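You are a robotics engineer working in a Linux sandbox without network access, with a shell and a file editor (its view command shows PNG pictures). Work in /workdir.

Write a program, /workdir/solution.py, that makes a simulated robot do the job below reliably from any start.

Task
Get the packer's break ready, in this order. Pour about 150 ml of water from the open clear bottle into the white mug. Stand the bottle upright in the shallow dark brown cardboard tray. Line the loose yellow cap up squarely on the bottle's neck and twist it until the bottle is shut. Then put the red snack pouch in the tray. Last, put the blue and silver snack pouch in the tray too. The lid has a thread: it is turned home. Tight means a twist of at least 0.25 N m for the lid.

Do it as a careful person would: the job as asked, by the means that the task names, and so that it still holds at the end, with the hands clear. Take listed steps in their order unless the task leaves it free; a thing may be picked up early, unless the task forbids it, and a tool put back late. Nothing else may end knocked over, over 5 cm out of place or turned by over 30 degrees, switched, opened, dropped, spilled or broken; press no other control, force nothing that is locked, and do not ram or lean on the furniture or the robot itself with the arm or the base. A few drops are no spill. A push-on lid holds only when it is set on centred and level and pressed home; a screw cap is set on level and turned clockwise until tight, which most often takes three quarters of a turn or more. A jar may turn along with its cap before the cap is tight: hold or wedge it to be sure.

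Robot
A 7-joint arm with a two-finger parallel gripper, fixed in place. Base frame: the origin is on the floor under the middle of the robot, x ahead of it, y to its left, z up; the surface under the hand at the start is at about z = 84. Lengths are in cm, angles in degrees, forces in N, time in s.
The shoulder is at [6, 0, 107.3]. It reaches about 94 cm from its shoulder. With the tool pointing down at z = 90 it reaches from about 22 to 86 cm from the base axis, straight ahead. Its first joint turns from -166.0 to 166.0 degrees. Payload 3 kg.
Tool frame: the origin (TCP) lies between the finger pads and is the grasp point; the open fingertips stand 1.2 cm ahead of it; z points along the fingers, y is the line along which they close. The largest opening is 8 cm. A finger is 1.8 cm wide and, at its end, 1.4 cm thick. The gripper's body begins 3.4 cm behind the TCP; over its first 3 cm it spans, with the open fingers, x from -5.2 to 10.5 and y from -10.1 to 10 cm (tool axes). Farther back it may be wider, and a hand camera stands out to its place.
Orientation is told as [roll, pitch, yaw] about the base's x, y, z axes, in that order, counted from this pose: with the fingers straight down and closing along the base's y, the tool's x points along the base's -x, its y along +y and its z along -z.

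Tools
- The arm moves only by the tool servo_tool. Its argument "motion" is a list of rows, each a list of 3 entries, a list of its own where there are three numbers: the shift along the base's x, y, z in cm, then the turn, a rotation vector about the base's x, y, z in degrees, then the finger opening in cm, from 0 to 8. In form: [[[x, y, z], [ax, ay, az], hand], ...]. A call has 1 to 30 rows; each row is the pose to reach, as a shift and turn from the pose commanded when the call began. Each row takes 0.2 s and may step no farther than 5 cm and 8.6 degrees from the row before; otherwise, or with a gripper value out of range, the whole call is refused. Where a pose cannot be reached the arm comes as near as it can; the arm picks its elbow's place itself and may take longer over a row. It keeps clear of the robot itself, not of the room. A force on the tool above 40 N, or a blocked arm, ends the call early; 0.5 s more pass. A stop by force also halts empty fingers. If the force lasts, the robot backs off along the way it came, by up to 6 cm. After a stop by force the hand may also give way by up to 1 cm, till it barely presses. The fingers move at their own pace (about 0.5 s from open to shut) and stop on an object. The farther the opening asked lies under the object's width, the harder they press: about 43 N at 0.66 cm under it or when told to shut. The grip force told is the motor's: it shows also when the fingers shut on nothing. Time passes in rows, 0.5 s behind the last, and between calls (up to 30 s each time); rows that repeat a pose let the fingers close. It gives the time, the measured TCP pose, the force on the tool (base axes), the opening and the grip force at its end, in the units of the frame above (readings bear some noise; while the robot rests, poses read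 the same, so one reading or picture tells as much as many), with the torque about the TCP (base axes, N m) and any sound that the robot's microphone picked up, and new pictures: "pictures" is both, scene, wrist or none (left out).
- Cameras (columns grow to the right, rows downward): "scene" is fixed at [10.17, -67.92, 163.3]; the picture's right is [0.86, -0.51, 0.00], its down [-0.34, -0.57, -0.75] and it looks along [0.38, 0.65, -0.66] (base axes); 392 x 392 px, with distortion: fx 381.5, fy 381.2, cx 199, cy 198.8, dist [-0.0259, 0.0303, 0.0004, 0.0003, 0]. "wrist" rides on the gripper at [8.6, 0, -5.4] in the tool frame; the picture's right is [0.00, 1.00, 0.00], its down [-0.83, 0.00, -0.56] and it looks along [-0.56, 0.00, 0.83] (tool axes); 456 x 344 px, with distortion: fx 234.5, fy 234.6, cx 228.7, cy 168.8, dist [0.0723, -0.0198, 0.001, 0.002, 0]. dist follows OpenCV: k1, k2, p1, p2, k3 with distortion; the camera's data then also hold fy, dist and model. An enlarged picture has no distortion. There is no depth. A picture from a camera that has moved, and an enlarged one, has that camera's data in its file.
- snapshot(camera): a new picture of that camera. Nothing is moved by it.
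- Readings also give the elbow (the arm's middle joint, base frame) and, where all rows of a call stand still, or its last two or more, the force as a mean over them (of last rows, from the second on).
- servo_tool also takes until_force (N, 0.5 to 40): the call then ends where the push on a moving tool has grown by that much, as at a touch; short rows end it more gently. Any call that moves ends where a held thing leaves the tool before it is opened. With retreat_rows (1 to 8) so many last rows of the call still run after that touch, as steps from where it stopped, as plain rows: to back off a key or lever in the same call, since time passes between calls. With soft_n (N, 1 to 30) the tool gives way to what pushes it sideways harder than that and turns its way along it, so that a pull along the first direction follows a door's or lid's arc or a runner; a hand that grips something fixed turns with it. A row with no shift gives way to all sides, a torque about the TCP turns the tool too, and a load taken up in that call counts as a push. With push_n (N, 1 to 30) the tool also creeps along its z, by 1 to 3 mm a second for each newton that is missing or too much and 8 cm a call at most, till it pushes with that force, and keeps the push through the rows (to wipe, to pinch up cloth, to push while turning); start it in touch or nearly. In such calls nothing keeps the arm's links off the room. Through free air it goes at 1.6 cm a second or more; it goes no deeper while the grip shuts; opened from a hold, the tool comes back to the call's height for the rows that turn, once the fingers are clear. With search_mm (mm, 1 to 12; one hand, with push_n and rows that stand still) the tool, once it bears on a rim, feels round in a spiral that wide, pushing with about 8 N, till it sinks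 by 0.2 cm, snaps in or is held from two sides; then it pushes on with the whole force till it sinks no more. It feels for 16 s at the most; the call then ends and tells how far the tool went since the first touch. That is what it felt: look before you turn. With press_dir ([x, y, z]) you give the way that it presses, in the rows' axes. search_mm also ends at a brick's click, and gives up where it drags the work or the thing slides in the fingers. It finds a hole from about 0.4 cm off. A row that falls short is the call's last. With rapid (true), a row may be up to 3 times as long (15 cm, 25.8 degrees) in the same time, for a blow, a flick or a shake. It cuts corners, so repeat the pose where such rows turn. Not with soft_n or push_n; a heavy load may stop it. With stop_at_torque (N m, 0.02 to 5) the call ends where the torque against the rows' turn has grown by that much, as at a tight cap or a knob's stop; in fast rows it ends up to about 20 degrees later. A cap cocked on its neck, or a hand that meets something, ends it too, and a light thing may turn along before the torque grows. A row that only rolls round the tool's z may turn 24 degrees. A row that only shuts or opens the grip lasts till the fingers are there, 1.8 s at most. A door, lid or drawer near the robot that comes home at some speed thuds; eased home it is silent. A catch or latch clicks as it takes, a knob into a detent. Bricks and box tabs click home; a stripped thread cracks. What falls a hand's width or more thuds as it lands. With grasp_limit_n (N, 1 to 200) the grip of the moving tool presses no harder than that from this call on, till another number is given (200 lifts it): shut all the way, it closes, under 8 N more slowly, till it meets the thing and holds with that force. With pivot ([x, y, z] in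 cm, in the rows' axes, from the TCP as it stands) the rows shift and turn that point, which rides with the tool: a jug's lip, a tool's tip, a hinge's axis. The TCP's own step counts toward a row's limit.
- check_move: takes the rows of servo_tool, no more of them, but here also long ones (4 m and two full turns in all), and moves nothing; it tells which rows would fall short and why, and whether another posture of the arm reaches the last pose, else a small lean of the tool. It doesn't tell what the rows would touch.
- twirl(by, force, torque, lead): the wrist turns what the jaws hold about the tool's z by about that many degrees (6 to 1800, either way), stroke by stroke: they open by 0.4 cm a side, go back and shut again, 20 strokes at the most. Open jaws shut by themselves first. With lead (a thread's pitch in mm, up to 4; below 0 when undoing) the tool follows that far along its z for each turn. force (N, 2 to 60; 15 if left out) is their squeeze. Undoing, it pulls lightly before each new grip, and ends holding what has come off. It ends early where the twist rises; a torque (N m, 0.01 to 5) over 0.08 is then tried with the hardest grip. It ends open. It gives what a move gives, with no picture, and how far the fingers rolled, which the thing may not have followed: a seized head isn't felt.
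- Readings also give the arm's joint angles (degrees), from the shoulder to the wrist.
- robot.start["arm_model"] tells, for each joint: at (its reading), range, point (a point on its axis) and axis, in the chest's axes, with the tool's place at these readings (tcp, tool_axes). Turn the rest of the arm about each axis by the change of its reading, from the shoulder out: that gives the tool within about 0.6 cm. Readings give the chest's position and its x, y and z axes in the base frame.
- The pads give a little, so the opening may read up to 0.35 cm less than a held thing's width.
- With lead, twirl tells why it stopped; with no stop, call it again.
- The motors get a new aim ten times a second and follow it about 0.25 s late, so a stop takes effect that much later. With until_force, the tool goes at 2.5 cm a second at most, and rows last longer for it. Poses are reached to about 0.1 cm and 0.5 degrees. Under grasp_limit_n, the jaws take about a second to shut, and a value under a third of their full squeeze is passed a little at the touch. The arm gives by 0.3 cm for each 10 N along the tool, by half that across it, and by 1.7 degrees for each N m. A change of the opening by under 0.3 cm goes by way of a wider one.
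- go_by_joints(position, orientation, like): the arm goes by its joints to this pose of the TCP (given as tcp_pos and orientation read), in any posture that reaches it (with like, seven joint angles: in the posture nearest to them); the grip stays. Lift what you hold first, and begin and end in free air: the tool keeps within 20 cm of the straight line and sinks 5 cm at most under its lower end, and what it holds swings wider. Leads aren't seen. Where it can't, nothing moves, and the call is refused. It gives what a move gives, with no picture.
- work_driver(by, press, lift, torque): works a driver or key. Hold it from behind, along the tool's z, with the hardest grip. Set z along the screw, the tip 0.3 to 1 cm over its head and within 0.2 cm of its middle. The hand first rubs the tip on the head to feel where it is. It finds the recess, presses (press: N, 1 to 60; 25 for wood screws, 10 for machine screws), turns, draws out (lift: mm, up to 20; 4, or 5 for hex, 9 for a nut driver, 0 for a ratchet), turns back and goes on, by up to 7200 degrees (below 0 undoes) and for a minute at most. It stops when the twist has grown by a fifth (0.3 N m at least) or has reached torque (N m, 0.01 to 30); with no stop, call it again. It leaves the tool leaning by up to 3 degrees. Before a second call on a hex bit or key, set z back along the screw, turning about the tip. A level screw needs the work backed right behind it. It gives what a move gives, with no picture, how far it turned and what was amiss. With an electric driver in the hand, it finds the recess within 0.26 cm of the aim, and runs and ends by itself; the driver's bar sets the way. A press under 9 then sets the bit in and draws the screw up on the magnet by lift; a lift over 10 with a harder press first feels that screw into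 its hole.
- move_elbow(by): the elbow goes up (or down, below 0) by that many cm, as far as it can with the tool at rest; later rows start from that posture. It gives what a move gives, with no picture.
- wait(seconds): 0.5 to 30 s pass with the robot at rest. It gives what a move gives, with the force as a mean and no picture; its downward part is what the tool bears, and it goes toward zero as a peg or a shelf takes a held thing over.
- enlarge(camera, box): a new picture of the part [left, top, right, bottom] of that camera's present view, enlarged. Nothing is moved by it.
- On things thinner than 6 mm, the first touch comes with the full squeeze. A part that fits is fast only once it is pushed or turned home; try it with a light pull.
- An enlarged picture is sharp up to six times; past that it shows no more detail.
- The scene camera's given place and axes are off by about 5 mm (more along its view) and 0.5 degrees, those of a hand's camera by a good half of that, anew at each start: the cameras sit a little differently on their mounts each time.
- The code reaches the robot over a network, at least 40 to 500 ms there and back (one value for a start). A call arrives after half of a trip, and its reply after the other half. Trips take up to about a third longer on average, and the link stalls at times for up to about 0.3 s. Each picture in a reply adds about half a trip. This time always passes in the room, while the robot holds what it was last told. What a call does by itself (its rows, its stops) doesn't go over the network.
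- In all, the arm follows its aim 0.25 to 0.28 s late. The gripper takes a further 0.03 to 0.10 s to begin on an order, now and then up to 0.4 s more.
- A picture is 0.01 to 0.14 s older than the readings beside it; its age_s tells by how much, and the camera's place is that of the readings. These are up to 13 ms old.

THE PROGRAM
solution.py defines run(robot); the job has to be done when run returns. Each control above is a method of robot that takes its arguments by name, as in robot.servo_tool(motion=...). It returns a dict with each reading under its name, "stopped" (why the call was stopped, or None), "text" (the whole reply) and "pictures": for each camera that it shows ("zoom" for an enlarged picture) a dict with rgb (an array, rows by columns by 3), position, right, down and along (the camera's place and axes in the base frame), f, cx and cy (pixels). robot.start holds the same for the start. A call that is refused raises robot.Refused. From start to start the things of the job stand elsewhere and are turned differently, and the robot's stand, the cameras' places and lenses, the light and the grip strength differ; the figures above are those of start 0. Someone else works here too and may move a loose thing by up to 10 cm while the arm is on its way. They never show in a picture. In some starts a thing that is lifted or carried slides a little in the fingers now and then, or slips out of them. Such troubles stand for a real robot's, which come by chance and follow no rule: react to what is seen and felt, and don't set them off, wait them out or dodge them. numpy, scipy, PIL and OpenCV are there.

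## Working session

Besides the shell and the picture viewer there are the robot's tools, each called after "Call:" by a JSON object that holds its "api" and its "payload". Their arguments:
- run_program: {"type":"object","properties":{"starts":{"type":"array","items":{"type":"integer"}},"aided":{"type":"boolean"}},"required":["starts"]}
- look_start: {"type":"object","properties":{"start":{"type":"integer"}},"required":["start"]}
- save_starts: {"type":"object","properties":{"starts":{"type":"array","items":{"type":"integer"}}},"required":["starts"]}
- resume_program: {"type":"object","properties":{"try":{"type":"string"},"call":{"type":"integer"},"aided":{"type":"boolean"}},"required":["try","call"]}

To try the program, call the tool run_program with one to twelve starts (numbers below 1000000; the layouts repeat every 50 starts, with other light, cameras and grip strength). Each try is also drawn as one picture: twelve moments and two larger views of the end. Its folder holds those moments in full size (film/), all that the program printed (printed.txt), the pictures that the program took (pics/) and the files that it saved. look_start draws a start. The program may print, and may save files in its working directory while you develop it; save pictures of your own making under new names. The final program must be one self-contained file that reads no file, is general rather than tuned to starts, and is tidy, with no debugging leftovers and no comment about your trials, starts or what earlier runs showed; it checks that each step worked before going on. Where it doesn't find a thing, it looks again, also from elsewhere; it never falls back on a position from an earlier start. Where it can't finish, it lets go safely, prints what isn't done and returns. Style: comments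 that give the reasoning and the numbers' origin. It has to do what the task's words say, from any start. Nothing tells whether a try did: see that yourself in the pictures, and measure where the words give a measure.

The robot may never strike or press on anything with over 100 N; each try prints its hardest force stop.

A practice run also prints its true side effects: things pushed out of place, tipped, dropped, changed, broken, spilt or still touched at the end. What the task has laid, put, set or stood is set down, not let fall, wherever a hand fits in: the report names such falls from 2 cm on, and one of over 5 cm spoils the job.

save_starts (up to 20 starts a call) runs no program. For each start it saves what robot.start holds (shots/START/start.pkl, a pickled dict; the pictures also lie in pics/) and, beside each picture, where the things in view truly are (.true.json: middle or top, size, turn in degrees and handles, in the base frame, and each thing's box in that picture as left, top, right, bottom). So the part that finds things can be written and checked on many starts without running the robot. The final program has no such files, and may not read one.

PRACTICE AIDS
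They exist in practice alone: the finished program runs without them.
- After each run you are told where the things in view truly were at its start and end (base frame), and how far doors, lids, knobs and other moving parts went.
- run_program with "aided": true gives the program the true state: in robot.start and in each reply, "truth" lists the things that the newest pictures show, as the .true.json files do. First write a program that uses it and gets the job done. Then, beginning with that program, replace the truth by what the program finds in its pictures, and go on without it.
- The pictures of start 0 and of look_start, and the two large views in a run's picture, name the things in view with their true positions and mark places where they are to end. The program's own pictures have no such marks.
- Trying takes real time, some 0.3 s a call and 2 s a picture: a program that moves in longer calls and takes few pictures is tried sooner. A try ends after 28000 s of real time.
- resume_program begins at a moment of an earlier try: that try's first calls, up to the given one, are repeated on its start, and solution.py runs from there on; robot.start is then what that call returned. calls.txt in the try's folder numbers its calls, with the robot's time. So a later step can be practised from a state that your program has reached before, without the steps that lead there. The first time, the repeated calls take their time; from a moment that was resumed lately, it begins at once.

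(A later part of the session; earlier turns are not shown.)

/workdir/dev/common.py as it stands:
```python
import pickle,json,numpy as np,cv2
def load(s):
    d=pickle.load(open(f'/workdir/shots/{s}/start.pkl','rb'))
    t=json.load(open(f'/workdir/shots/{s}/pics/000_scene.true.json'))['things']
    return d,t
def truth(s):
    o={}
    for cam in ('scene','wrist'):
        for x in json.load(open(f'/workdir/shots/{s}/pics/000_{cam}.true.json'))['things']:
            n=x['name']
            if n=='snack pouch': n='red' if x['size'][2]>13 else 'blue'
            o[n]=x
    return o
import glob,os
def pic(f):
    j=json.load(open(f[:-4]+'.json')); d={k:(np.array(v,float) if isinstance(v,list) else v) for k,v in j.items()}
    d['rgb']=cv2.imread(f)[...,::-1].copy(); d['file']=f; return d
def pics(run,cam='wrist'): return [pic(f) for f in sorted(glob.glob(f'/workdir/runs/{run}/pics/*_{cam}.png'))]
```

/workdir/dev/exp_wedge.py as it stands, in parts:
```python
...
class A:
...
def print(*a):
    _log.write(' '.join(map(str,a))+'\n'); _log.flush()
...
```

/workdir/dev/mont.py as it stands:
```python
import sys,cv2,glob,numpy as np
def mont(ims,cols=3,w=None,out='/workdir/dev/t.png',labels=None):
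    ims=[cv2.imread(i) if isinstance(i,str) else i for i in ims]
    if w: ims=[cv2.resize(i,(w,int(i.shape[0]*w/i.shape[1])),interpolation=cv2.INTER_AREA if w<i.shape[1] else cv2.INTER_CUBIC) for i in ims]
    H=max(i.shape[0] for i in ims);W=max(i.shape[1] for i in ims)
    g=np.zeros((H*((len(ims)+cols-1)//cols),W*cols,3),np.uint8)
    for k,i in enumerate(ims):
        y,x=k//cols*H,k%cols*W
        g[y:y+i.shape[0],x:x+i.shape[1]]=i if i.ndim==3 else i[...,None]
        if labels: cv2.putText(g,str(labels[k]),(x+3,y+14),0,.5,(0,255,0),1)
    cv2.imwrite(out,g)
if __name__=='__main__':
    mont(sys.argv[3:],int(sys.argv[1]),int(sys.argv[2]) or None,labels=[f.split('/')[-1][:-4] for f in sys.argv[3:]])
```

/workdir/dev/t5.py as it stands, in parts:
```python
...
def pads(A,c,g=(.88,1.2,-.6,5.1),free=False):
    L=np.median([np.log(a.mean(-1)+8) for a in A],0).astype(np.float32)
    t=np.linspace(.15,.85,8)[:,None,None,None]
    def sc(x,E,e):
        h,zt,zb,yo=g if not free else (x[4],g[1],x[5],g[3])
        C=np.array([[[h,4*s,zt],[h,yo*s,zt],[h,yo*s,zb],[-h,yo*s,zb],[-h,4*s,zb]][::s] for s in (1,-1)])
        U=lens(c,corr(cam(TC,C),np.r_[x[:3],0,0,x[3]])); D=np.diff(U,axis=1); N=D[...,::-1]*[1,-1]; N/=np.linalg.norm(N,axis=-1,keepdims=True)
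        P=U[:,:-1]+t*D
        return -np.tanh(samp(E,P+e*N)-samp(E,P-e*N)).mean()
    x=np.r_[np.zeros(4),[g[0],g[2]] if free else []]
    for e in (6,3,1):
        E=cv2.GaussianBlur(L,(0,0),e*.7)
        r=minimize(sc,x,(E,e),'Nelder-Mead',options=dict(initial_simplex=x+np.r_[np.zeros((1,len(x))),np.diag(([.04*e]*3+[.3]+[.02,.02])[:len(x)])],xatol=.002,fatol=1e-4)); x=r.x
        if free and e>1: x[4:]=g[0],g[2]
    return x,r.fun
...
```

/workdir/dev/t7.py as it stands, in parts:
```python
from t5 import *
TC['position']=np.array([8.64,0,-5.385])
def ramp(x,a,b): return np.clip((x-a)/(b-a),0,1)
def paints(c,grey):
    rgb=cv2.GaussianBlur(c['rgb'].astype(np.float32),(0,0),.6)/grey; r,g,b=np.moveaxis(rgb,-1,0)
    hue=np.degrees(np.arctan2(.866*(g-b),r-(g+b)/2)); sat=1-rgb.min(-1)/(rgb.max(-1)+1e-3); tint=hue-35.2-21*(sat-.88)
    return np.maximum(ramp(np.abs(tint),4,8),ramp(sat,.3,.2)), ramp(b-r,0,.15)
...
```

View /workdir/dev/t.png

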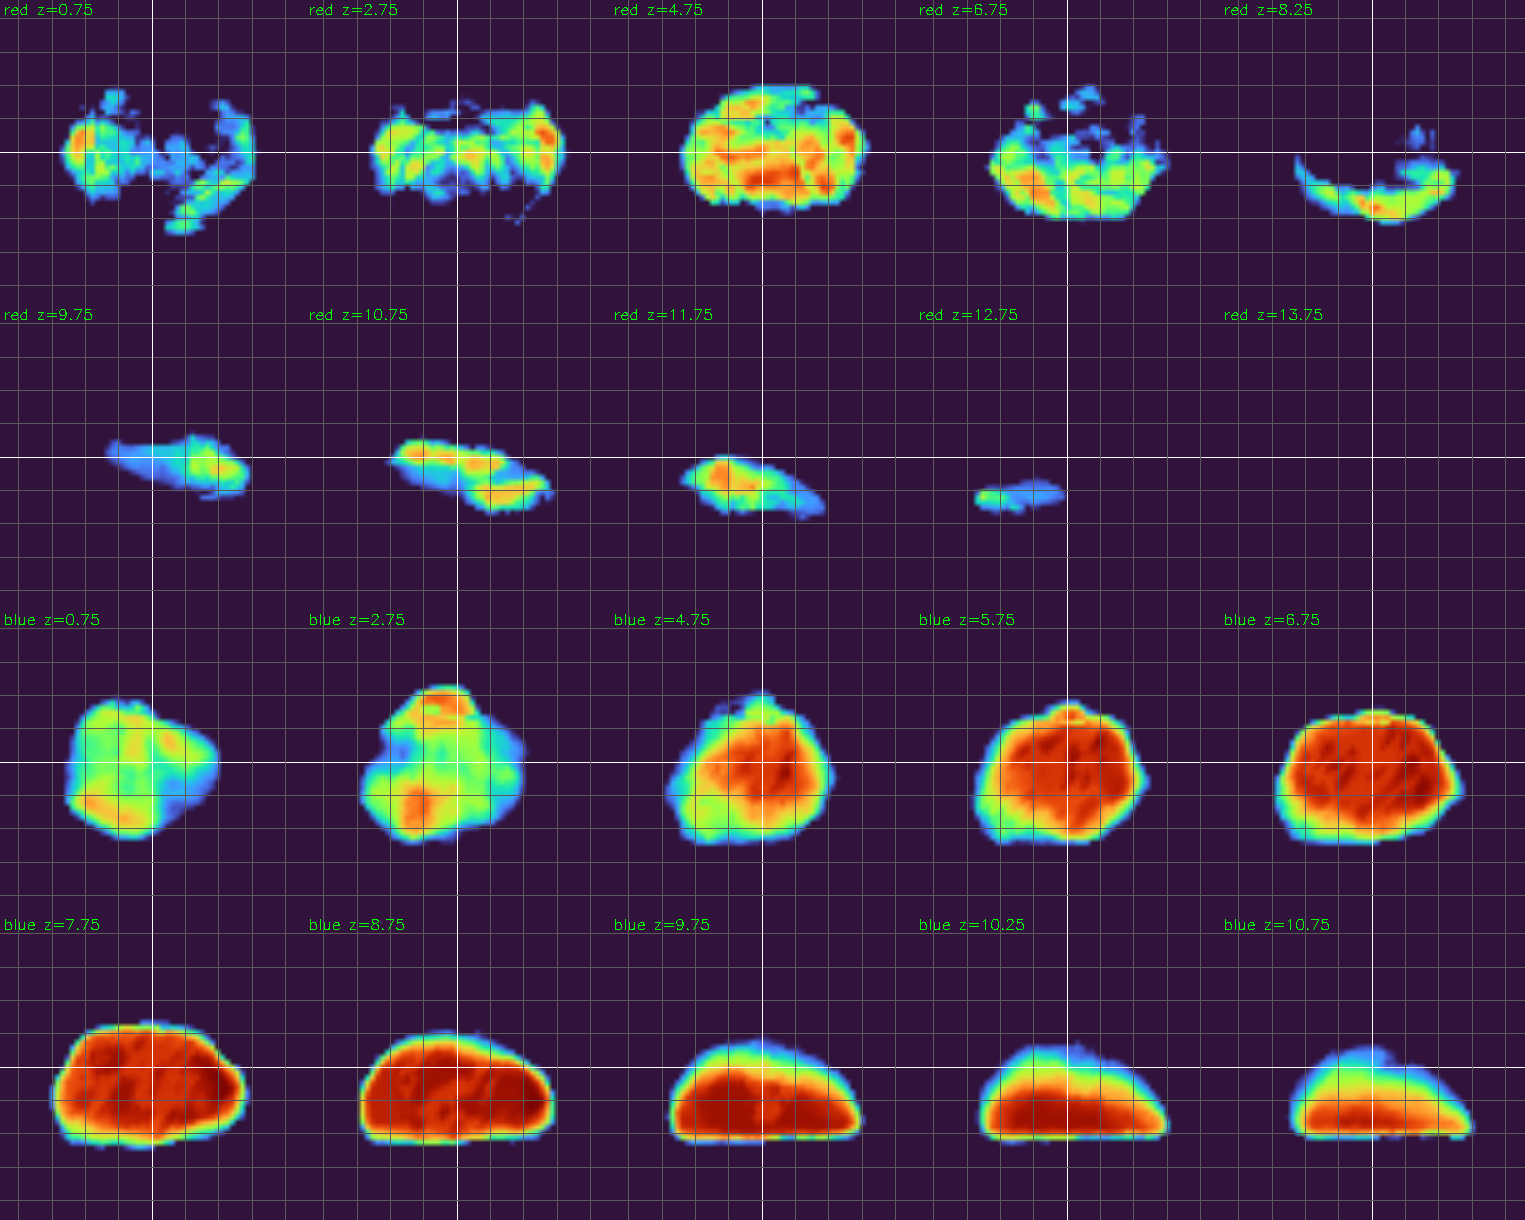

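```bash
cd /workdir && mkdir -p src && cat > src/p0_head.py <<'E'
"""Get the packer's break ready.

Lengths are in cm, angles in degrees, forces in N, all in the robot's base frame.
"""
import warnings
from collections import namedtuple

import cv2
import numpy as np
from scipy import ndimage
from scipy.optimize import minimize
from scipy.spatial.transform import Rotation

# ------------------------------------------------------------------ the things, as measured

BENCH = 84.0                                # height of the bench top, from the robot's data
BOTTLE_RADIUS, BOTTLE_HEIGHT = 3.2, 21.3
RING_RADIUS, RING_HEIGHT = 1.5, 19.4        # the yellow seal ring that stays on the neck
MUG_RADIUS, MUG_HEIGHT, HANDLE_REACH = 3.9, 9.5, 7.7
TRAY_HALF = np.array([10.0, 6.5])           # half its length and width, outside
TRAY_HEIGHT, TRAY_CARD = 5.5, 0.4           # floor and walls are of the same card
CAP_RADIUS, CAP_HEIGHT = 1.6, 1.3
# A pouch is a stack of ovals that ends in a seam along its own x, bent over toward its -y.
# Each row: height, y of the middle, half width, half thickness.
POUCH_SLICES = {
    'red': np.array([[0, 0, 2.8, 2.2], [5.5, 0, 2.7, 2.0], [8.5, -0.2, 2.4, 1.7],
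                     [11.5, -0.7, 2.6, 1.0], [13.8, -1.6, 2.9, 0.2]]),
    'blue': np.array([[0, 0, 2.6, 2.2], [4.5, 0, 2.7, 2.2], [7.3, -0.3, 2.8, 1.8],
                      [9.3, -0.9, 2.9, 1.2], [10.8, -1.8, 2.9, 0.3]])}


class Trouble(Exception):
    """A step cannot be carried out as things stand."""


# ------------------------------------------------------------------ geometry

UP = np.array([0.0, 0.0, 1.0])
FINGERS_DOWN = np.diag([-1.0, 1.0, -1.0])   # the tool's axes at orientation [0, 0, 0]


def turn(axis, degrees):
    """Rotation matrices about axis 0, 1 or 2, for one angle or an array of them."""
    angle = np.radians(np.asarray(degrees, float))
    i, j = (axis + 1) % 3, (axis + 2) % 3
    matrix = np.zeros(angle.shape + (3, 3))
    matrix[..., axis, axis] = 1
    matrix[..., i, i] = matrix[..., j, j] = np.cos(angle)
    matrix[..., j, i] = np.sin(angle)
    matrix[..., i, j] = -np.sin(angle)
    return matrix


def turn_by(vector):
    return Rotation.from_rotvec(np.radians(vector)).as_matrix()


def turn_between(start, end):
    """The rotation vector, in base axes, that takes the axes `start` to `end`."""
    return np.degrees(Rotation.from_matrix(end @ np.swapaxes(start, -1, -2)).as_rotvec())


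def length(vectors):
    return np.linalg.norm(vectors, axis=-1)


def heading(degrees):
    """Level unit vectors."""
    return turn(2, degrees)[..., 0]


def circle(radius, height=0.0, count=24):
    return radius * heading(np.arange(count) * 360 / count) + height * UP


def placed(points, place):
    """Points of a thing that stands at place = [x, y, z of its foot, yaw], or at many places."""
    place = np.asarray(place, float)
    return points @ turn(2, -place[..., 3]) + place[..., None, :3]


def ramp(value, zero_at, one_at):
    return np.clip((value - zero_at) / (one_at - zero_at), 0, 1)


def pouch_skin(name, heights, grown=0.0):
    """Points round a pouch at these heights, `grown` cm outside its skin."""
    slices = POUCH_SLICES[name]
    rings = []
    for z in heights:
        y, wide, thick = (np.interp(z, slices[:, 0], column) for column in slices.T[1:])
        rings.append(circle(1, count=14) * np.maximum([wide + grown, thick + grown, 0], 0) + [0, y, z])
    return np.concatenate(rings)


E
cat > src/p1_see.py <<'E'
# ------------------------------------------------------------------ pictures

# The wrist camera on the hand, from the robot's data: its place, and its right, down and along.
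CAMERA_AT = np.array([8.64, 0.0, -5.39])
CAMERA_AXES = np.array([[0, 1, 0], [-0.8269, 0, -0.5624], [-0.5624, 0, 0.8269]])


def grey_of(pictures):
    """What grey looks like to a camera: floor, fingers and robot make up its pale pixels."""
    rgb = np.concatenate([picture['rgb'][::3, ::3].reshape(-1, 3) for picture in pictures]).astype(float)
    grey = np.median(rgb[(rgb.min(1) > 0.65 * rgb.max(1)) & (rgb.max(1) > np.median(rgb))], axis=0)
    return grey / grey[1]


def through_lens(picture, seen):
    """Pixels of points that are given in a camera's own axes."""
    depth = np.maximum(seen[..., 2], 0.01)
    x, y = seen[..., 0] / depth, seen[..., 1] / depth
    k1, k2, p1, p2 = picture.get('dist', np.zeros(4))[:4]
    x, y = np.clip(x, -9, 9), np.clip(y, -9, 9)
    r2 = np.minimum(x * x + y * y, 2.5)     # beyond the corners the polynomial would fold back
    gain = 1 + k1 * r2 + k2 * r2 * r2
    u = picture['f'] * (x * gain + 2 * p1 * x * y + p2 * (r2 + 2 * x * x))
    v = picture.get('fy', picture['f']) * (y * gain + 2 * p2 * x * y + p1 * (r2 + 2 * y * y))
    return np.stack([u + picture['cx'], v + picture['cy']], axis=-1)


def sample(image, pixels):
    """Values between the pixels; NaN outside the picture."""
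    return ndimage.map_coordinates(image, [pixels[..., 1], pixels[..., 0]], order=1, cval=np.nan)


def climb(score, start, steps):
    """The parameters near `start` with the highest score."""
    simplex = np.vstack([start, start + np.diag(steps)])
    return minimize(lambda x: -score(x), start, method='Nelder-Mead',
                    options={'initial_simplex': simplex, 'xatol': 0.002, 'fatol': 1e-4}).x


def camera_seat(pictures):
    """How the wrist camera sits off its stated place: [right, down, along, roll].

    It is off by more than the cap has play on the neck. The open hand's dark pads stay
    put while the bench goes by, so the median picture shows them as a sharp target.
    """
    shade = np.median([np.log(picture['rgb'].mean(-1) + 8) for picture in pictures], axis=0)
    pad = np.array([[0.98, 4, 1.15], [0.98, 4.93, 1.15], [0.98, 4.93, -0.3],
                    [-0.98, 4.93, -0.3], [-0.98, 4, -0.3]])     # its outline, in tool axes
    corners = (np.array([pad, pad[::-1] * [1, -1, 1]]) - CAMERA_AT) @ CAMERA_AXES.T
    along = np.linspace(0.15, 0.85, 8)[:, None, None, None]

    def contrast(seat, image, gap):
        pixels = through_lens(pictures[0], (corners - seat[:3]) @ turn(2, seat[3]))
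        edges = np.diff(pixels, axis=1)
        outward = gap * edges[..., ::-1] * [1, -1] / length(edges)[..., None]
        points = pixels[:, :-1] + along * edges
        return np.nan_to_num(np.tanh(sample(image, points + outward) - sample(image, points - outward))).mean()

    seat = np.zeros(4)
    for gap in (8, 4, 2, 1):                # pixels: from coarse to fine
        image = cv2.GaussianBlur(shade, (0, 0), 0.7 * gap)
        seat = climb(lambda s: contrast(s, image, gap), seat, [0.03 * gap] * 3 + [0.3])
    return seat


class View:
    """A picture, its camera's true pose, and how much each pixel looks like each paint."""

    def __init__(self, picture, grey, seat=np.zeros(4)):
        axes = np.array([picture['right'], picture['down'], picture['along']])
        self.picture = picture
        self.position = picture['position'] + seat[:3] @ axes
        self.axes = turn(2, -seat[3]) @ axes
        # Colours are freed of the camera's cast and scaled so that the wood's red is 1.
        rgb = cv2.GaussianBlur((picture['rgb'] / grey).astype(np.float32), (0, 0), 0.5)
        wood = rgb[..., 0][rgb[..., 0] > 2.5 * rgb[..., 2] + 15]
        self.rgb = rgb / float(np.median(wood) if wood.size > 2000 else 1.5 * rgb.mean())
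        self.clear = np.ones(rgb.shape[:2], np.uint8)

        r, g, b = np.moveaxis(self.rgb, -1, 0)
        value, pale = self.rgb.max(-1), self.rgb.min(-1)
        chroma = value - pale
        saturation = chroma / (value + 0.02)
        hue = np.degrees(np.arctan2(0.866 * (g - b), r - (g + b) / 2))
        # The wood has hue 35 at saturation 0.88 and gets redder where glare pales it.
        # Tint counts from that line: wood 0 +- 2, tray 8, cap and cream 10 to 19, red -27.
        tint = hue - 35.2 - 21 * (saturation - 0.88)
        yellowish = ramp(tint, 3, 9) * ramp(tint, 32, 24)
        red = ramp(tint, -8, -16) * ramp(tint, -60, -45) * ramp(saturation, 0.35, 0.55)
        cream = yellowish * ramp(saturation, 0.12, 0.2) * ramp(saturation, 0.75, 0.6)
        self.paints = {
            'yellow': yellowish * np.minimum(chroma, 0.8) / 0.8,
            'cap': yellowish * np.maximum(ramp(chroma, 0.6, 0.85),
                                          ramp(saturation, 0.55, 0.7) * ramp(value, 0.3, 0.5)),
            'white': np.log(pale + 0.4) * ramp(saturation, 0.45, 0.2).clip(pale < 0.6, 1),
            'grey': ramp(saturation, 0.4, 0.2),
            'card': ramp(saturation, 0.72, 0.52) * ramp(saturation, 0.12, 0.22)
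            * ramp(value, 1.15, 0.9) * ramp(tint, 20, 15),
            'red': red,
            'red or cream': cv2.morphologyEx(np.maximum(red, cream), cv2.MORPH_CLOSE, np.ones((3, 3))),
            'blue': ramp((b - r) / (value + 0.1), 0.1, 0.3) * ramp((g - r) / (value + 0.1), 0.05, 0.15)}

    def pixels(self, points):
        return through_lens(self.picture, (points - self.position) @ self.axes.T)

    def hide(self, points):
        """Leave out what lies behind a convex body, such as a finger or what the hand holds."""
        outline = cv2.convexHull(self.pixels(points).round().astype(np.int32))
        cv2.fillConvexPoly(self.clear, outline, 0)
        for paint in self.paints.values():
            paint[self.clear == 0] = np.nan

    def read(self, paint, points):
        return sample(self.paints[paint], self.pixels(points))


def finger_corners(opening):
    """Two convex bodies, in tool axes, that cover the fingers with 2 mm to spare."""
    finger = np.array([[x, opening / 2 + y, z] for x in (-1.2, 1.2)
                       for y, z in ((-0.3, 1.3), (1.6, 1.3), (-0.3, -0.6), (0.6, -3.4), (3.0, -3.4))])
    return finger, finger * [1, -1, 1]


# ------------------------------------------------------------------ finding the things
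# Each *_match takes a view, an array of places and a gap in cm. It returns, for each place,
# a row of probes that are near 1 where the picture agrees and NaN where it shows nothing.

def outline_match(view, paint, places, gap, edge, outward, height):
    """Paint just inside an upright prism's outline and none just outside.

    Where a wall faces the camera the outline is its foot, elsewhere its top.
    """
    edge, outward = placed(edge, places), placed(outward, places * [0, 0, 0, 1])
    edge[..., 2] += height * (((view.position - edge) * outward).sum(-1) < 0)
    return view.read(paint, edge - gap * outward) - view.read(paint, edge + gap * outward)


def ridge_match(view, paint, places, gap, radius, height):
    """By how much a level circle has more of a paint than its inner and outer side."""
    inner, on, outer = (view.read(paint, placed(circle(radius + side, height), places))
                        for side in (-gap, 0, gap))
    return on - inner, on - outer


def cap_match(view, places, gap):
    return outline_match(view, 'cap', places, gap, circle(CAP_RADIUS), circle(1), CAP_HEIGHT)


def tray_match(view, places, gap):
    outward = np.repeat(circle(1, count=4), 9, axis=0)
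    edge = outward + np.cross(UP, outward) * np.tile(np.linspace(-0.9, 0.9, 9), 4)[:, None]
    return outline_match(view, 'card', places, gap, edge * [*TRAY_HALF, 0], outward, TRAY_HEIGHT)


def bottle_match(view, places, gap):
    """The clear bottle is known by its yellow ring."""
    return 2 * np.minimum(*ridge_match(view, 'yellow', places, 0.45, RING_RADIUS, RING_HEIGHT))


def mug_match(view, places, gap):
    """A bright rim round a colourless inside, and a handle, which gives the yaw."""
    rim = np.tanh(sum(ridge_match(view, 'white', places, 0.55, MUG_RADIUS - 0.22, MUG_HEIGHT - 0.1)))
    inside = view.read('grey', placed(circle(2.5, MUG_HEIGHT), places))
    handle = np.array([[x, 0, 7.5] for x in (5.0, 5.7, 6.4)])
    left, on, right = (view.read('white', placed(handle + [0, y, 0], places)) for y in (-1.3, 0, 1.3))
    return np.hstack([rim * inside, np.tanh(on - np.maximum(left, right))])


def skin_match(view, paint, places, gap, name, heights):
    """Paint all over a pouch's skin and as little as can be round it."""
    inner = view.read(paint, placed(pouch_skin(name, heights, -gap) - gap * UP * 0, places))
    outer = view.read(paint, placed(pouch_skin(name, heights, 2 * gap), places))
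    return 2 * inner - 1.4 * outer


def red_match(view, places, gap):
    band = view.read('red', placed(pouch_skin('red', (1, 7), -0.5), places))
    return np.hstack([skin_match(view, 'red or cream', places, gap, 'red', (0.5, 3, 6, 9, 11, 12.5, 13.5)), 2 * band])


def blue_match(view, places, gap):
    return skin_match(view, 'blue', places, gap, 'blue', (7.6, 8.6, 9.6, 10.6))


# How a thing is found. Seen from above, at `height` over its foot, it has `paint` at the
# radii `on` and none at the radii `off`. That gives its place to within `spread`; `match`
# then fits it, over so many `yaws`, and must reach `enough`.
Looks = namedtuple('Looks', 'paint height on off spread yaws match enough')
LOOKS = {
    'bottle': Looks('yellow', RING_HEIGHT, [1.5], [0.9, 2.1], 0.4, 1, bottle_match, 0.12),
    'mug': Looks('white', MUG_HEIGHT, [3.7], [3.0, 4.4], 0.5, 36, mug_match, 0.3),
    'tray': Looks('card', 4.0, [2, 4, 6], [13, 15], 4.0, 24, tray_match, 0.3),
    'cap': Looks('cap', 0.7, [0.5, 1.2], [2.6], 0.8, 1, cap_match, 0.3),
    'red': Looks('red', 5.0, [1, 2, 3], [7], 4.0, 18, red_match, 0.3),
    'blue': Looks('blue', 9.0, [0.7, 1.5], [5], 2.5, 18, blue_match, 0.3)}


def likely_spots(views, looks, centre, reach, count):
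    """The best few [x, y] within reach of centre, from all views laid onto one level plane."""
    cell = 0.25
    span = np.arange(-reach - max(looks.off), reach + max(looks.off), cell)
    plane = centre + np.stack(np.meshgrid(span, span, [looks.height], indexing='ij'), -1)[:, :, 0]
    total, seen = np.zeros((2,) + plane.shape[:2])
    for view in views:
        paint = view.read(looks.paint, plane)
        total += np.nan_to_num(paint)
        seen += np.isfinite(paint)
    size = int(max(looks.off) / cell) + 1
    radius = cell * np.hypot(*np.mgrid[-size:size + 1, -size:size + 1])
    on, off = (sum(abs(radius - r) < 0.7 * cell for r in radii) for radii in (looks.on, looks.off))
    response = cv2.filter2D(total / np.maximum(seen, min(len(views), 3)), -1, on / on.sum() - off / off.sum())
    peaks = (response == ndimage.maximum_filter(response, size)) & (response > 0.01)
    peaks &= length((plane - centre)[..., :2]) < reach
    return plane[peaks][np.argsort(-response[peaks])[:count], :2]


def fit(views, looks, place):
    """The best place near this one and its score, by a grid that shrinks round the best."""
    def scores(places, gap):
        probes = np.hstack([looks.match(view, places, gap) for view in views])
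        # A thing that is mostly out of sight must not win by a few lucky probes.
        least = 0.7 * probes.shape[1] / np.sqrt(len(views))
        return np.nansum(probes, 1) / np.maximum(np.isfinite(probes).sum(1), least)

    shifts = np.linspace(-looks.spread, looks.spread, 9)
    turns = np.arange(looks.yaws) * 360 / looks.yaws
    step, swing = looks.spread / 4, 360 / looks.yaws
    for _ in range(8):
        places = place + np.stack(np.meshgrid(shifts, shifts, [0], turns), -1).reshape(-1, 4)
        score = scores(places, max(step, 0.3))
        place = places[score.argmax()]
        step, swing = 0.6 * step, 0.6 * swing
        shifts = step * np.arange(-2, 3)
        turns = swing * np.arange(-2, 3) if looks.yaws > 1 else [0]
    return place, score.max()


def locate(views, name, centre, reach):
    """Where the views show a thing within reach of centre = [x, y, z of its foot]."""
    looks, found = LOOKS[name], [(None, 0)]
    for spot in likely_spots(views, looks, centre, reach, 4):
        nearest = sorted(views, key=lambda view: length(view.position[:2] - spot))[:5]
        found.append(fit(nearest, looks, np.array([*spot, centre[2], 0])))
    return sorted(found, key=lambda pair: -pair[1])


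E
cat > dev/vt.py <<'E'
import sys,time,pickle; sys.path.insert(0,'/workdir/dev')
from common import *
from mont import mont
exec(open('/workdir/src/p0_head.py').read()+open('/workdir/src/p1_see.py').read())
np.set_printoptions(precision=2,suppress=True,linewidth=170)
NM={'water bottle':'bottle','mug':'mug','card tray':'tray','lid':'cap','red':'red','blue':'blue'}
def places(T):
    o={NM[k]:np.array([*v['centre'][:2],84,v['yaw']]) for k,v in T.items() if k in NM}
    if 'mug' in o: o['mug'][:3]-=1.9*heading(o['mug'][3])
    return o
def wview(p,grey,seat,w=8):
    v=View(p,grey,seat); A=np.array([p['right'],p['down'],p['along']]); R=A.T@CAMERA_AXES; t=p['position']-R@CAMERA_AT
    for f in finger_corners(w): v.hide(f@R.T+t)
    return v
def data(s):
    D=pickle.load(open(f'/workdir/runs/012_start{s}/survey.pkl','rb')); g=grey_of(D['arc']); seat=camera_seat(D['arc']); gs=grey_of(D['scene'][:1])
    return [wview(p,g,seat) for p in D['arc']],[(NM[n],wview(p,g,seat)) for n,p,_ in D['close']],[View(p,gs) for p in D['scene']],places(D['close'][-1][2])
def err(n,F,t):
    p,s=F[0]
    if p is None: return '  none'
    e=p-t; m=180 if n=='tray' else 360; oth=max([x[1] for x in F if x[0] is None or length(x[0][:2]-t[:2])>4])
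    return '%5.2f %5.2f %4d (%.2f/%.2f)'%(e[0],e[1],0 if n in('cap','bottle') else (e[3]+m/2)%m-m/2,s,oth)
if __name__=='__main__':
  DD={s:data(s) for s in [0,16,19,32,34]}
  for n in sys.argv[1:] or LOOKS:
    for s,(arc,close,sc,T) in DD.items():
        t=time.time(); print(n,'%2d'%s,err(n,locate(arc,n,np.array([40,25,84.]),80),T[n]),'%.0fs'%(time.time()-t),'|',' | '.join(err(n,locate([v],n,T[n][:3],12),T[n]) for k,v in close if k==n), '| sc '+err(n,locate([sc[2+(n=='tray')]],n,T[n][:3],12),T[n]) if n in('mug','tray') else '')
E
python3 dev/vt.py
```

```text
bottle  0 -0.06  0.15    0 (0.35/0.00) 1s |  0.12 -0.07    0 (1.21/0.00) | -0.24  0.06    0 (1.27/0.00) 
bottle 16 -0.26  0.27    0 (0.61/0.00) 1s | -0.06  0.18    0 (1.18/0.22) | -0.11 -0.20    0 (1.10/0.16) 
bottle 19  0.24  0.17    0 (0.37/0.00) 1s |  0.06  0.13    0 (1.31/0.11) | -0.13 -0.16    0 (0.96/0.00) 
bottle 32  0.10  0.12    0 (0.38/0.06) 1s |  0.20  0.09    0 (1.25/0.08) | -0.18 -0.16    0 (1.25/0.32) 
bottle 34 -0.24  0.23    0 (0.37/0.11) 1s |  0.09  0.11    0 (1.15/0.12) | -0.28 -0.08    0 (0.77/0.22) 
mug  0  0.06 -0.14   -1 (0.73/0.10) 2s |  0.08 -0.25    0 (0.88/0.15) |  0.05 -0.26   -3 (0.87/0.20) | sc -0.53 -0.66    0 (0.82/0.26)
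mug 16 -0.17  0.25    2 (0.73/0.10) 2s | -0.10  0.13   -1 (0.91/0.14) | -0.07  0.03   -1 (0.87/0.09) | sc -0.54 -0.99   -8 (0.73/0.13)
mug 19  0.28 -0.06    0 (0.70/0.14) 3s |  0.24  0.03    0 (0.86/0.15) |  0.21  0.03   -2 (0.85/0.16) | sc -0.03  1.18    3 (0.80/0.24)
mug 32  0.19 -0.08    1 (0.72/0.10) 4s |  0.17 -0.10   -1 (0.88/0.15) |  0.12 -0.09    1 (0.73/0.17) | sc -0.16 -1.43    5 (0.63/0.21)
mug 34  0.09  0.31    2 (0.81/0.12) 3s |  0.10  0.17    0 (0.92/0.14) |  0.12  0.14    4 (0.85/0.20) | sc -0.12  0.49    2 (0.83/0.17)
tray  0  0.09  0.07    0 (0.83/0.09) 4s |  0.07  0.17    0 (0.98/0.00) |  0.00  0.10    0 (0.90/0.00) | sc -0.14 -0.45    0 (0.96/0.00)
tray 16 -0.24  0.69    0 (0.71/0.16) 3s | -0.23  0.43    0 (0.86/0.00) | -0.20  0.21    0 (0.96/0.00) | sc -0.78 -0.92    1 (0.88/0.00)
tray 19  0.30  0.12    0 (0.79/0.45) 2s |  0.20  0.08    0 (0.93/0.00) |  0.03  0.10    0 (0.98/0.00) | sc -0.08  1.33    0 (0.98/0.00)
tray 32  0.39  0.14    0 (0.74/0.11) 4s |  0.24  0.20    0 (0.95/0.00) |  0.07  0.13    0 (0.99/0.00) | sc -0.03 -0.86    0 (0.90/0.00)
tray 34  0.03  0.22    0 (0.75/0.13) 6s |  0.18  0.18    0 (0.84/0.00) |  0.04  0.17    0 (0.97/0.00) | sc  0.00  0.41    0 (0.60/0.00)
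cap  0 -0.04  0.18    0 (0.90/0.12) 3s |  0.05  0.13    0 (0.97/0.00) | -0.09  0.04    0 (0.83/0.00) 
cap 16 -0.42  0.37    0 (0.80/0.13) 3s | -0.32  0.25    0 (1.00/0.00) | -0.26  0.18    0 (0.60/0.00) 
cap 19  0.28  0.06    0 (0.91/0.17) 3s |  0.14  0.12    0 (1.00/0.00) |  0.12  0.01    0 (0.81/0.31) 
cap 32  0.13  0.07    0 (0.87/0.16) 2s |  0.16  0.05    0 (1.00/0.00) |  0.09  0.02    0 (0.79/0.00) 
cap 34 -0.12  0.27    0 (0.83/0.12) 1s |  0.02  0.20    0 (1.00/0.15) |  0.01  0.14    0 (0.63/0.16) 
red  0 -0.06  0.34 -163 (0.94/0.00) 2s | -0.52  0.99  -42 (1.15/0.00) |  0.30  0.22  -10 (1.27/0.00) 
red 16  0.13  0.55   -4 (1.13/0.54) 3s |  0.38  0.88  -19 (1.22/0.00) |  0.11  0.80   -5 (1.16/0.00) 
red 19 -0.10 -0.25   -1 (1.14/0.50) 4s | -0.11 -0.34   -4 (1.16/0.00) | -0.18 -0.20  -16 (1.11/0.00) 
red 32  0.25  0.22   -4 (0.98/0.53) 6s |  0.30  0.95  -19 (1.16/0.00) |  0.40  0.49    0 (1.24/0.00) 
red 34 -0.02  0.58   -6 (1.02/0.17) 5s |  0.35  0.85  -20 (1.21/0.00) |  0.30  0.40    3 (1.21/0.00) 
blue  0 -0.40  1.29  158 (1.32/0.24) 4s |  0.09 -0.06    1 (1.75/0.00) | -0.39  1.01 -132 (1.32/0.61) 
blue 16  0.10  0.42   -1 (1.50/0.13) 5s |  0.02  0.27    1 (1.70/0.00) |  0.13  0.04   -5 (1.62/0.00) 
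blue 19  0.28  0.03    0 (1.43/0.00) 3s |  0.91 -1.17  162 (1.44/0.00) |  0.42  0.23    1 (1.44/0.00) 
blue 32  0.27 -0.19    2 (1.34/0.18) 3s |  1.26  0.36 -135 (1.34/0.00) |  1.50  0.46  149 (1.54/0.00) 
blue 34 -0.01  0.19    0 (1.41/0.21) 3s | -0.07  0.08    1 (1.71/0.00) | -0.14  0.03    1 (1.41/0.00) 
```

```bash
cd /workdir && python3 - <<'E'
s=open('src/p1_see.py').read()
s=s.replace("""    return np.stack([u + picture['cx'], v + picture['cy']], axis=-1)""","""    return np.stack([u + picture['cx'], v + picture['cy']], axis=-1) - 0.5     # to pixel centres""")
open('src/p1_see.py','w').write(s)
E
cat > dev/t8.py <<'E'
from vt import *
import vt
DD={s:data(s) for s in [0,16,19,32,34]}
for s,(arc,close,sc,T) in DD.items():
    V=[v for k,v in close if k in('bottle','cap')]
    def sc_(x): return np.nanmean([np.minimum(*ridge_match(v,'yellow',np.array([[*x[:2],84,0]]),.3,x[2],x[3])) for v in V])
    x=max((climb(sc_,np.array([*T['bottle'][:2],1.5,h]),[.1]*4) for h in (19.4,19.7,20)),key=sc_); print(s,x-[*T['bottle'][:2],0,0],sc_(x))
    # error in camera axes
    E=[]
    for k,v in close:
        if k in('cap','mug','tray'): p,_=locate([v],k,T[k][:3],5)[0]; E.append(v.axes@(p-T[k])[:3])
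    print('   ',np.mean(E,0))
E
python3 dev/t8.py
```

```text
0 [ 0.07 -0.09  1.46 19.87] 0.4553983
    [ 0.04 -0.02 -0.01]
16 [-0.08  0.07  1.47 19.76] 0.41301912
    [-0.16 -0.1   0.02]
19 [ 0.04  0.1   1.46 19.81] 0.46971166
    [ 0.14 -0.09  0.  ]
32 [ 0.18 -0.01  1.44 19.86] 0.4895917
    [ 0.04 -0.1   0.01]
34 [ 0.1   0.1   1.47 20.  ] 0.34687778
    [-0.11 -0.01  0.01]
```

```bash
cd /workdir && sed -i 's/RING_RADIUS, RING_HEIGHT = 1.5, 19.4  /RING_RADIUS, RING_HEIGHT = 1.46, 19.85/' src/p0_head.py && cat > dev/t8.py <<'E'
from vt import *
S={'red':[],'blue':[]}
for s in [0,16,19,32,34]:
    arc,close,sc,T=data(s)
    for n in S: S[n]+=[(v,T[n]) for v in [v for k,v in close]+arc[::2]]
for s in [1,2,6,7,9,13,15,36]:
    P,T=pickle.load(open(f'runs/011_start{s}/survey.pkl','rb')); g=grey_of(P[1:8]); seat=camera_seat(P[1:8]); T=places(T)
    V=[wview(p,g,seat) for p in P[1:8]]
    for n in S: S[n]+=[(v,T[n]) for v in V]
    if s==13: S['red']+=[(View(c[1],g,seat),T['red']) for c in pickle.load(open('runs/013_start13/p.pkl','rb'))]*3
A=pics('012_start34')[1:13]; g=grey_of(A); seat=camera_seat(A); S['blue']+=[(View(c[1],g,seat),places(c[2])['blue']) for c in pickle.load(open('runs/013_start34/p.pkl','rb'))]*3
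def skin(sl,zs,grown):
    R=[]
    for z in zs:
        x,y,a,b,t=(np.interp(z,sl[:,0],c) for c in sl.T[1:])
        R.append((circle(1,count=24)*np.maximum([a+grown,b+grown,0],0))@turn(2,-t*10)+[x,y,z])
    return np.concatenate(R)
ims=[]
for n,paint,zs in (('red','red or cream',np.arange(.5,13.9,.7)),('blue','blue',np.arange(7.6,10.9,.4))):
    V=[(v,t) for v,t in S[n] if np.isfinite(v.read(paint,placed(pouch_skin(n,zs,1),t))).all()]; print(n,len(V))
    s0=POUCH_SLICES[n]; sl=np.c_[s0[:,0],0*s0[:,0],s0[:,1:],0*s0[:,0]]; s0=sl.copy()
    def f(sl):
        a,b=skin(sl,zs,-.3),skin(sl,zs,.3)
        return np.mean([np.nanmean(1.25*v.read(paint,placed(a,t))-v.read(paint,placed(b,t))) for v,t in V])-2e-4*((sl-s0)**2).sum()
    best=f(sl); print(best)
    for st in (.3,.3,.15,.1):
        for i in range(0 if n=='red' else 2,5):
            for j in range(1,6):
                for d in (st,-st):
                    c=sl.copy(); c[i,j]+=d; v=f(c)
                    if v>best and c[i,4]>0: best,sl=v,c; break
    print(best,'\n',sl)
    for v,t in V[-6:]:
        im=cv2.resize(np.clip(v.picture['rgb'][...,::-1]*1.6,0,255).astype(np.uint8),None,fx=1,fy=1)
        for u in v.pixels(placed(skin(sl,sl[:,0],0),t)): cv2.circle(im,tuple(u.round().astype(int)),1,(0,255,0),-1)
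        h,w=im.shape[:2]; ims.append(im[:,w//4:3*w//4])
mont(ims,6,260)
E
python3 dev/t8.py
```

```text
red 77
0.4109092056751251
0.48086336977386474 
 [[ 0.    0.15  0.    3.1   2.35  0.45]
 [ 5.5   0.3   0.1   2.55  2.    0.25]
 [ 8.5   0.35 -0.2   2.9   2.1  -0.3 ]
 [11.5   0.15 -1.    3.1   1.2  -0.55]
 [13.8  -0.3  -1.55  2.9   0.45  0.25]]
blue 73
0.6285755038261414
0.6610411935920716 
 [[ 0.    0.    0.    2.6   2.2   0.  ]
 [ 4.5   0.    0.    2.7   2.2   0.  ]
 [ 7.3  -0.3  -0.5   2.65  1.75  0.45]
 [ 9.3   0.   -0.9   2.9   1.35 -0.05]
 [10.8   0.3  -1.7   2.9   0.4  -0.1 ]]
```

View /workdir/dev/t.png

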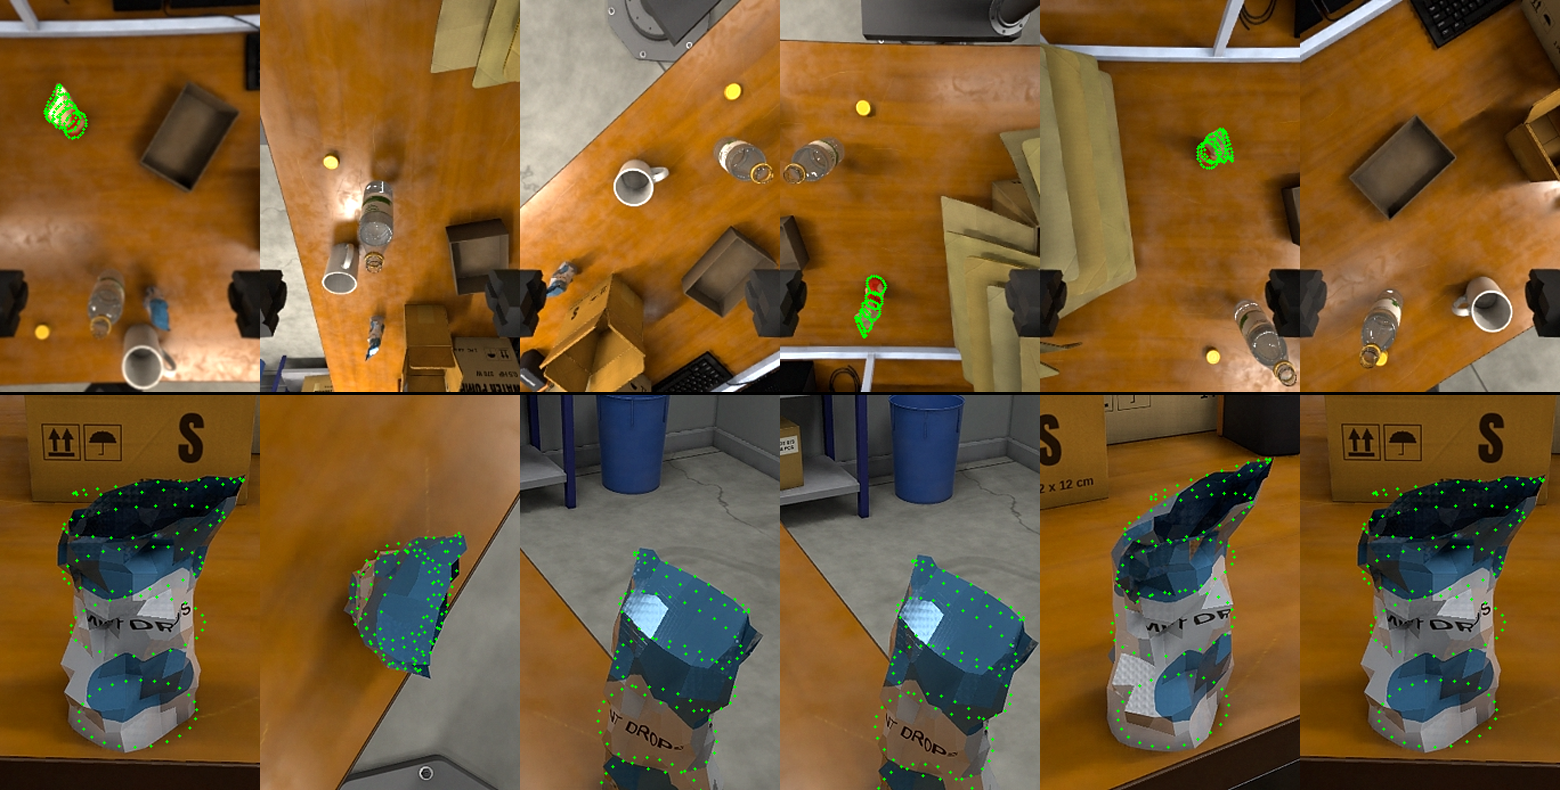

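```bash
cd /workdir && python3 - <<'E'
s=open('src/p0_head.py').read()
a=s.index("# Each row: height"); b=s.index("class Trouble")
s=s[:a]+'''# Each row: height, x and y of the middle, half width, half thickness.
POUCH_SLICES = {
    'red': np.array([[0, 0.15, 0, 3.05, 2.3], [5.5, 0.3, 0.1, 2.55, 2.0], [8.5, 0.35, -0.2, 2.85, 2.05],
                     [11.5, 0.15, -1.0, 3.0, 1.2], [13.9, -0.3, -1.55, 2.9, 0.4]]),
    'blue': np.array([[0, -0.2, 0, 2.6, 2.2], [4.5, -0.3, 0, 2.6, 2.2], [7.3, -0.3, -0.5, 2.65, 1.75],
                      [9.3, 0, -0.9, 2.9, 1.35], [10.9, 0.3, -1.75, 2.9, 0.35]])}


'''+s[b:]
s=s.replace("y, wide, thick = (np","x, y, wide, thick = (np").replace("+ [0, y, z])","+ [x, y, z])")
open('src/p0_head.py','w').write(s)
s=open('src/p1_see.py').read()
s=s.replace("""    turns = np.arange(looks.yaws) * 360 / looks.yaws
    step, swing = looks.spread / 4, 360 / looks.yaws
""","""    step, swing = looks.spread / 4, 10.0
    turns = swing * np.arange(-4, 5) if looks.yaws > 1 else [0]
""").replace("""        found.append(fit(nearest, looks, np.array([*spot, centre[2], 0])))""","""        found += [fit(nearest, looks, np.array([*spot, centre[2], 90 * k])) for k in range(looks.yaws)]""")
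s=s.replace("0.5, 36, mug","0.5, 4, mug").replace("4.0, 24, tray","4.0, 2, tray").replace("4.0, 18, red","3.2, 4, red").replace("2.5, 18, blue","2.4, 4, blue").replace(" - gap * UP * 0","").replace("centre, reach, 4)","centre, reach, 3)")
s=s.replace("pouch_skin(name, heights, 2 * gap)","pouch_skin(name, heights, gap)").replace("2 * inner - 1.4 * outer","2 * inner - 1.6 * outer").replace("2 * band]","band]")
open('src/p1_see.py','w').write(s)
s=open('dev/vt.py').read()
s=s.replace("if n in('mug','tray') else '')","if n in('mug','tray') else '| 2: '+err(n,locate([v for k,v in close if k==n],n,T[n][:3],12),T[n]))")
open('dev/vt.py','w').write(s)
E
python3 dev/vt.py red blue bottle
```

```text
red  0 -0.18  0.04   -9 (0.77/0.00) 3s | -0.25  0.29  -14 (0.97/0.00) |  0.14 -0.06  -13 (0.90/0.00) | 2: -0.00  0.07  -11 (0.91/0.00)
red 16 -0.05  0.27    0 (0.85/0.35) 5s |  0.05  0.47   -8 (1.00/0.00) | -0.05  0.61   -2 (0.86/0.00) | 2: -0.02  0.47   -4 (0.91/0.00)
red 19  0.07 -0.18    2 (0.78/0.33) 6s |  0.05 -0.13   -4 (0.80/0.58) |  0.04 -0.13   -7 (0.85/0.00) | 2:  0.02 -0.13   -5 (0.81/0.00)
red 32  0.17 -0.01    0 (0.78/0.04) 4s |  0.12  0.36   -9 (0.99/0.00) |  0.10  0.00    1 (0.87/0.00) | 2:  0.16  0.08   -1 (0.89/0.00)
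red 34 -0.10  0.37   -6 (0.81/0.10) 5s |  0.06  0.49  -11 (1.02/0.00) |  0.05 -0.03    2 (0.86/0.00) | 2:  0.10  0.20   -6 (0.89/0.00)
blue  0 -0.10 -0.08   -1 (1.22/0.09) 4s |  0.37 -0.09    8 (1.45/0.00) | -0.18  0.85 -176 (1.08/0.06) | 2:  0.40 -0.11    9 (1.18/0.00)
blue 16  0.04  0.28    0 (1.26/0.10) 3s |  0.26 -0.13   10 (1.45/0.00) | -0.09  0.04   -9 (1.35/0.00) | 2: -0.07  0.12   -6 (1.34/0.00)
blue 19  0.24 -0.08    0 (1.32/0.00) 2s |  0.20 -0.06    0 (1.54/0.00) |  0.32  0.14    0 (1.36/0.00) | 2:  0.08 -0.00    1 (1.39/0.00)
blue 32  0.06 -0.09   -1 (1.21/0.13) 3s |  0.09  0.01   -1 (1.22/0.00) |  0.09  0.10   -5 (1.32/0.00) | 2:  0.08  0.08   -5 (1.26/0.00)
blue 34 -0.12  0.24    0 (1.19/0.13) 2s | -0.10  0.12   -1 (1.49/0.00) | -0.12 -0.08   -2 (1.18/0.00) | 2: -0.09  0.03   -1 (1.29/0.00)
bottle  0  0.00 -0.02    0 (0.51/0.00) 1s |  0.08 -0.10    0 (1.19/0.00) |  0.05 -0.09    0 (1.28/0.00) | 2:  0.07 -0.10    0 (1.23/0.00)
bottle 16 -0.14  0.27    0 (0.66/0.00) 1s | -0.05  0.12    0 (1.17/0.07) | -0.01  0.11    0 (1.11/0.13) | 2: -0.03  0.11    0 (1.13/0.00)
bottle 19  0.19  0.04    0 (0.51/0.00) 1s |  0.07  0.09    0 (1.30/0.09) |  0.04  0.12    0 (0.97/0.00) | 2:  0.08  0.10    0 (1.13/0.00)
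bottle 32  0.18  0.01    0 (0.49/0.06) 1s |  0.19  0.04    0 (1.23/0.01) |  0.13 -0.03    0 (1.28/0.32) | 2:  0.14  0.01    0 (1.21/0.00)
bottle 34 -0.05  0.18    0 (0.58/0.11) 1s |  0.08  0.06    0 (1.14/0.10) |  0.03  0.05    0 (0.79/0.24) | 2:  0.04  0.05    0 (0.94/0.00)
```

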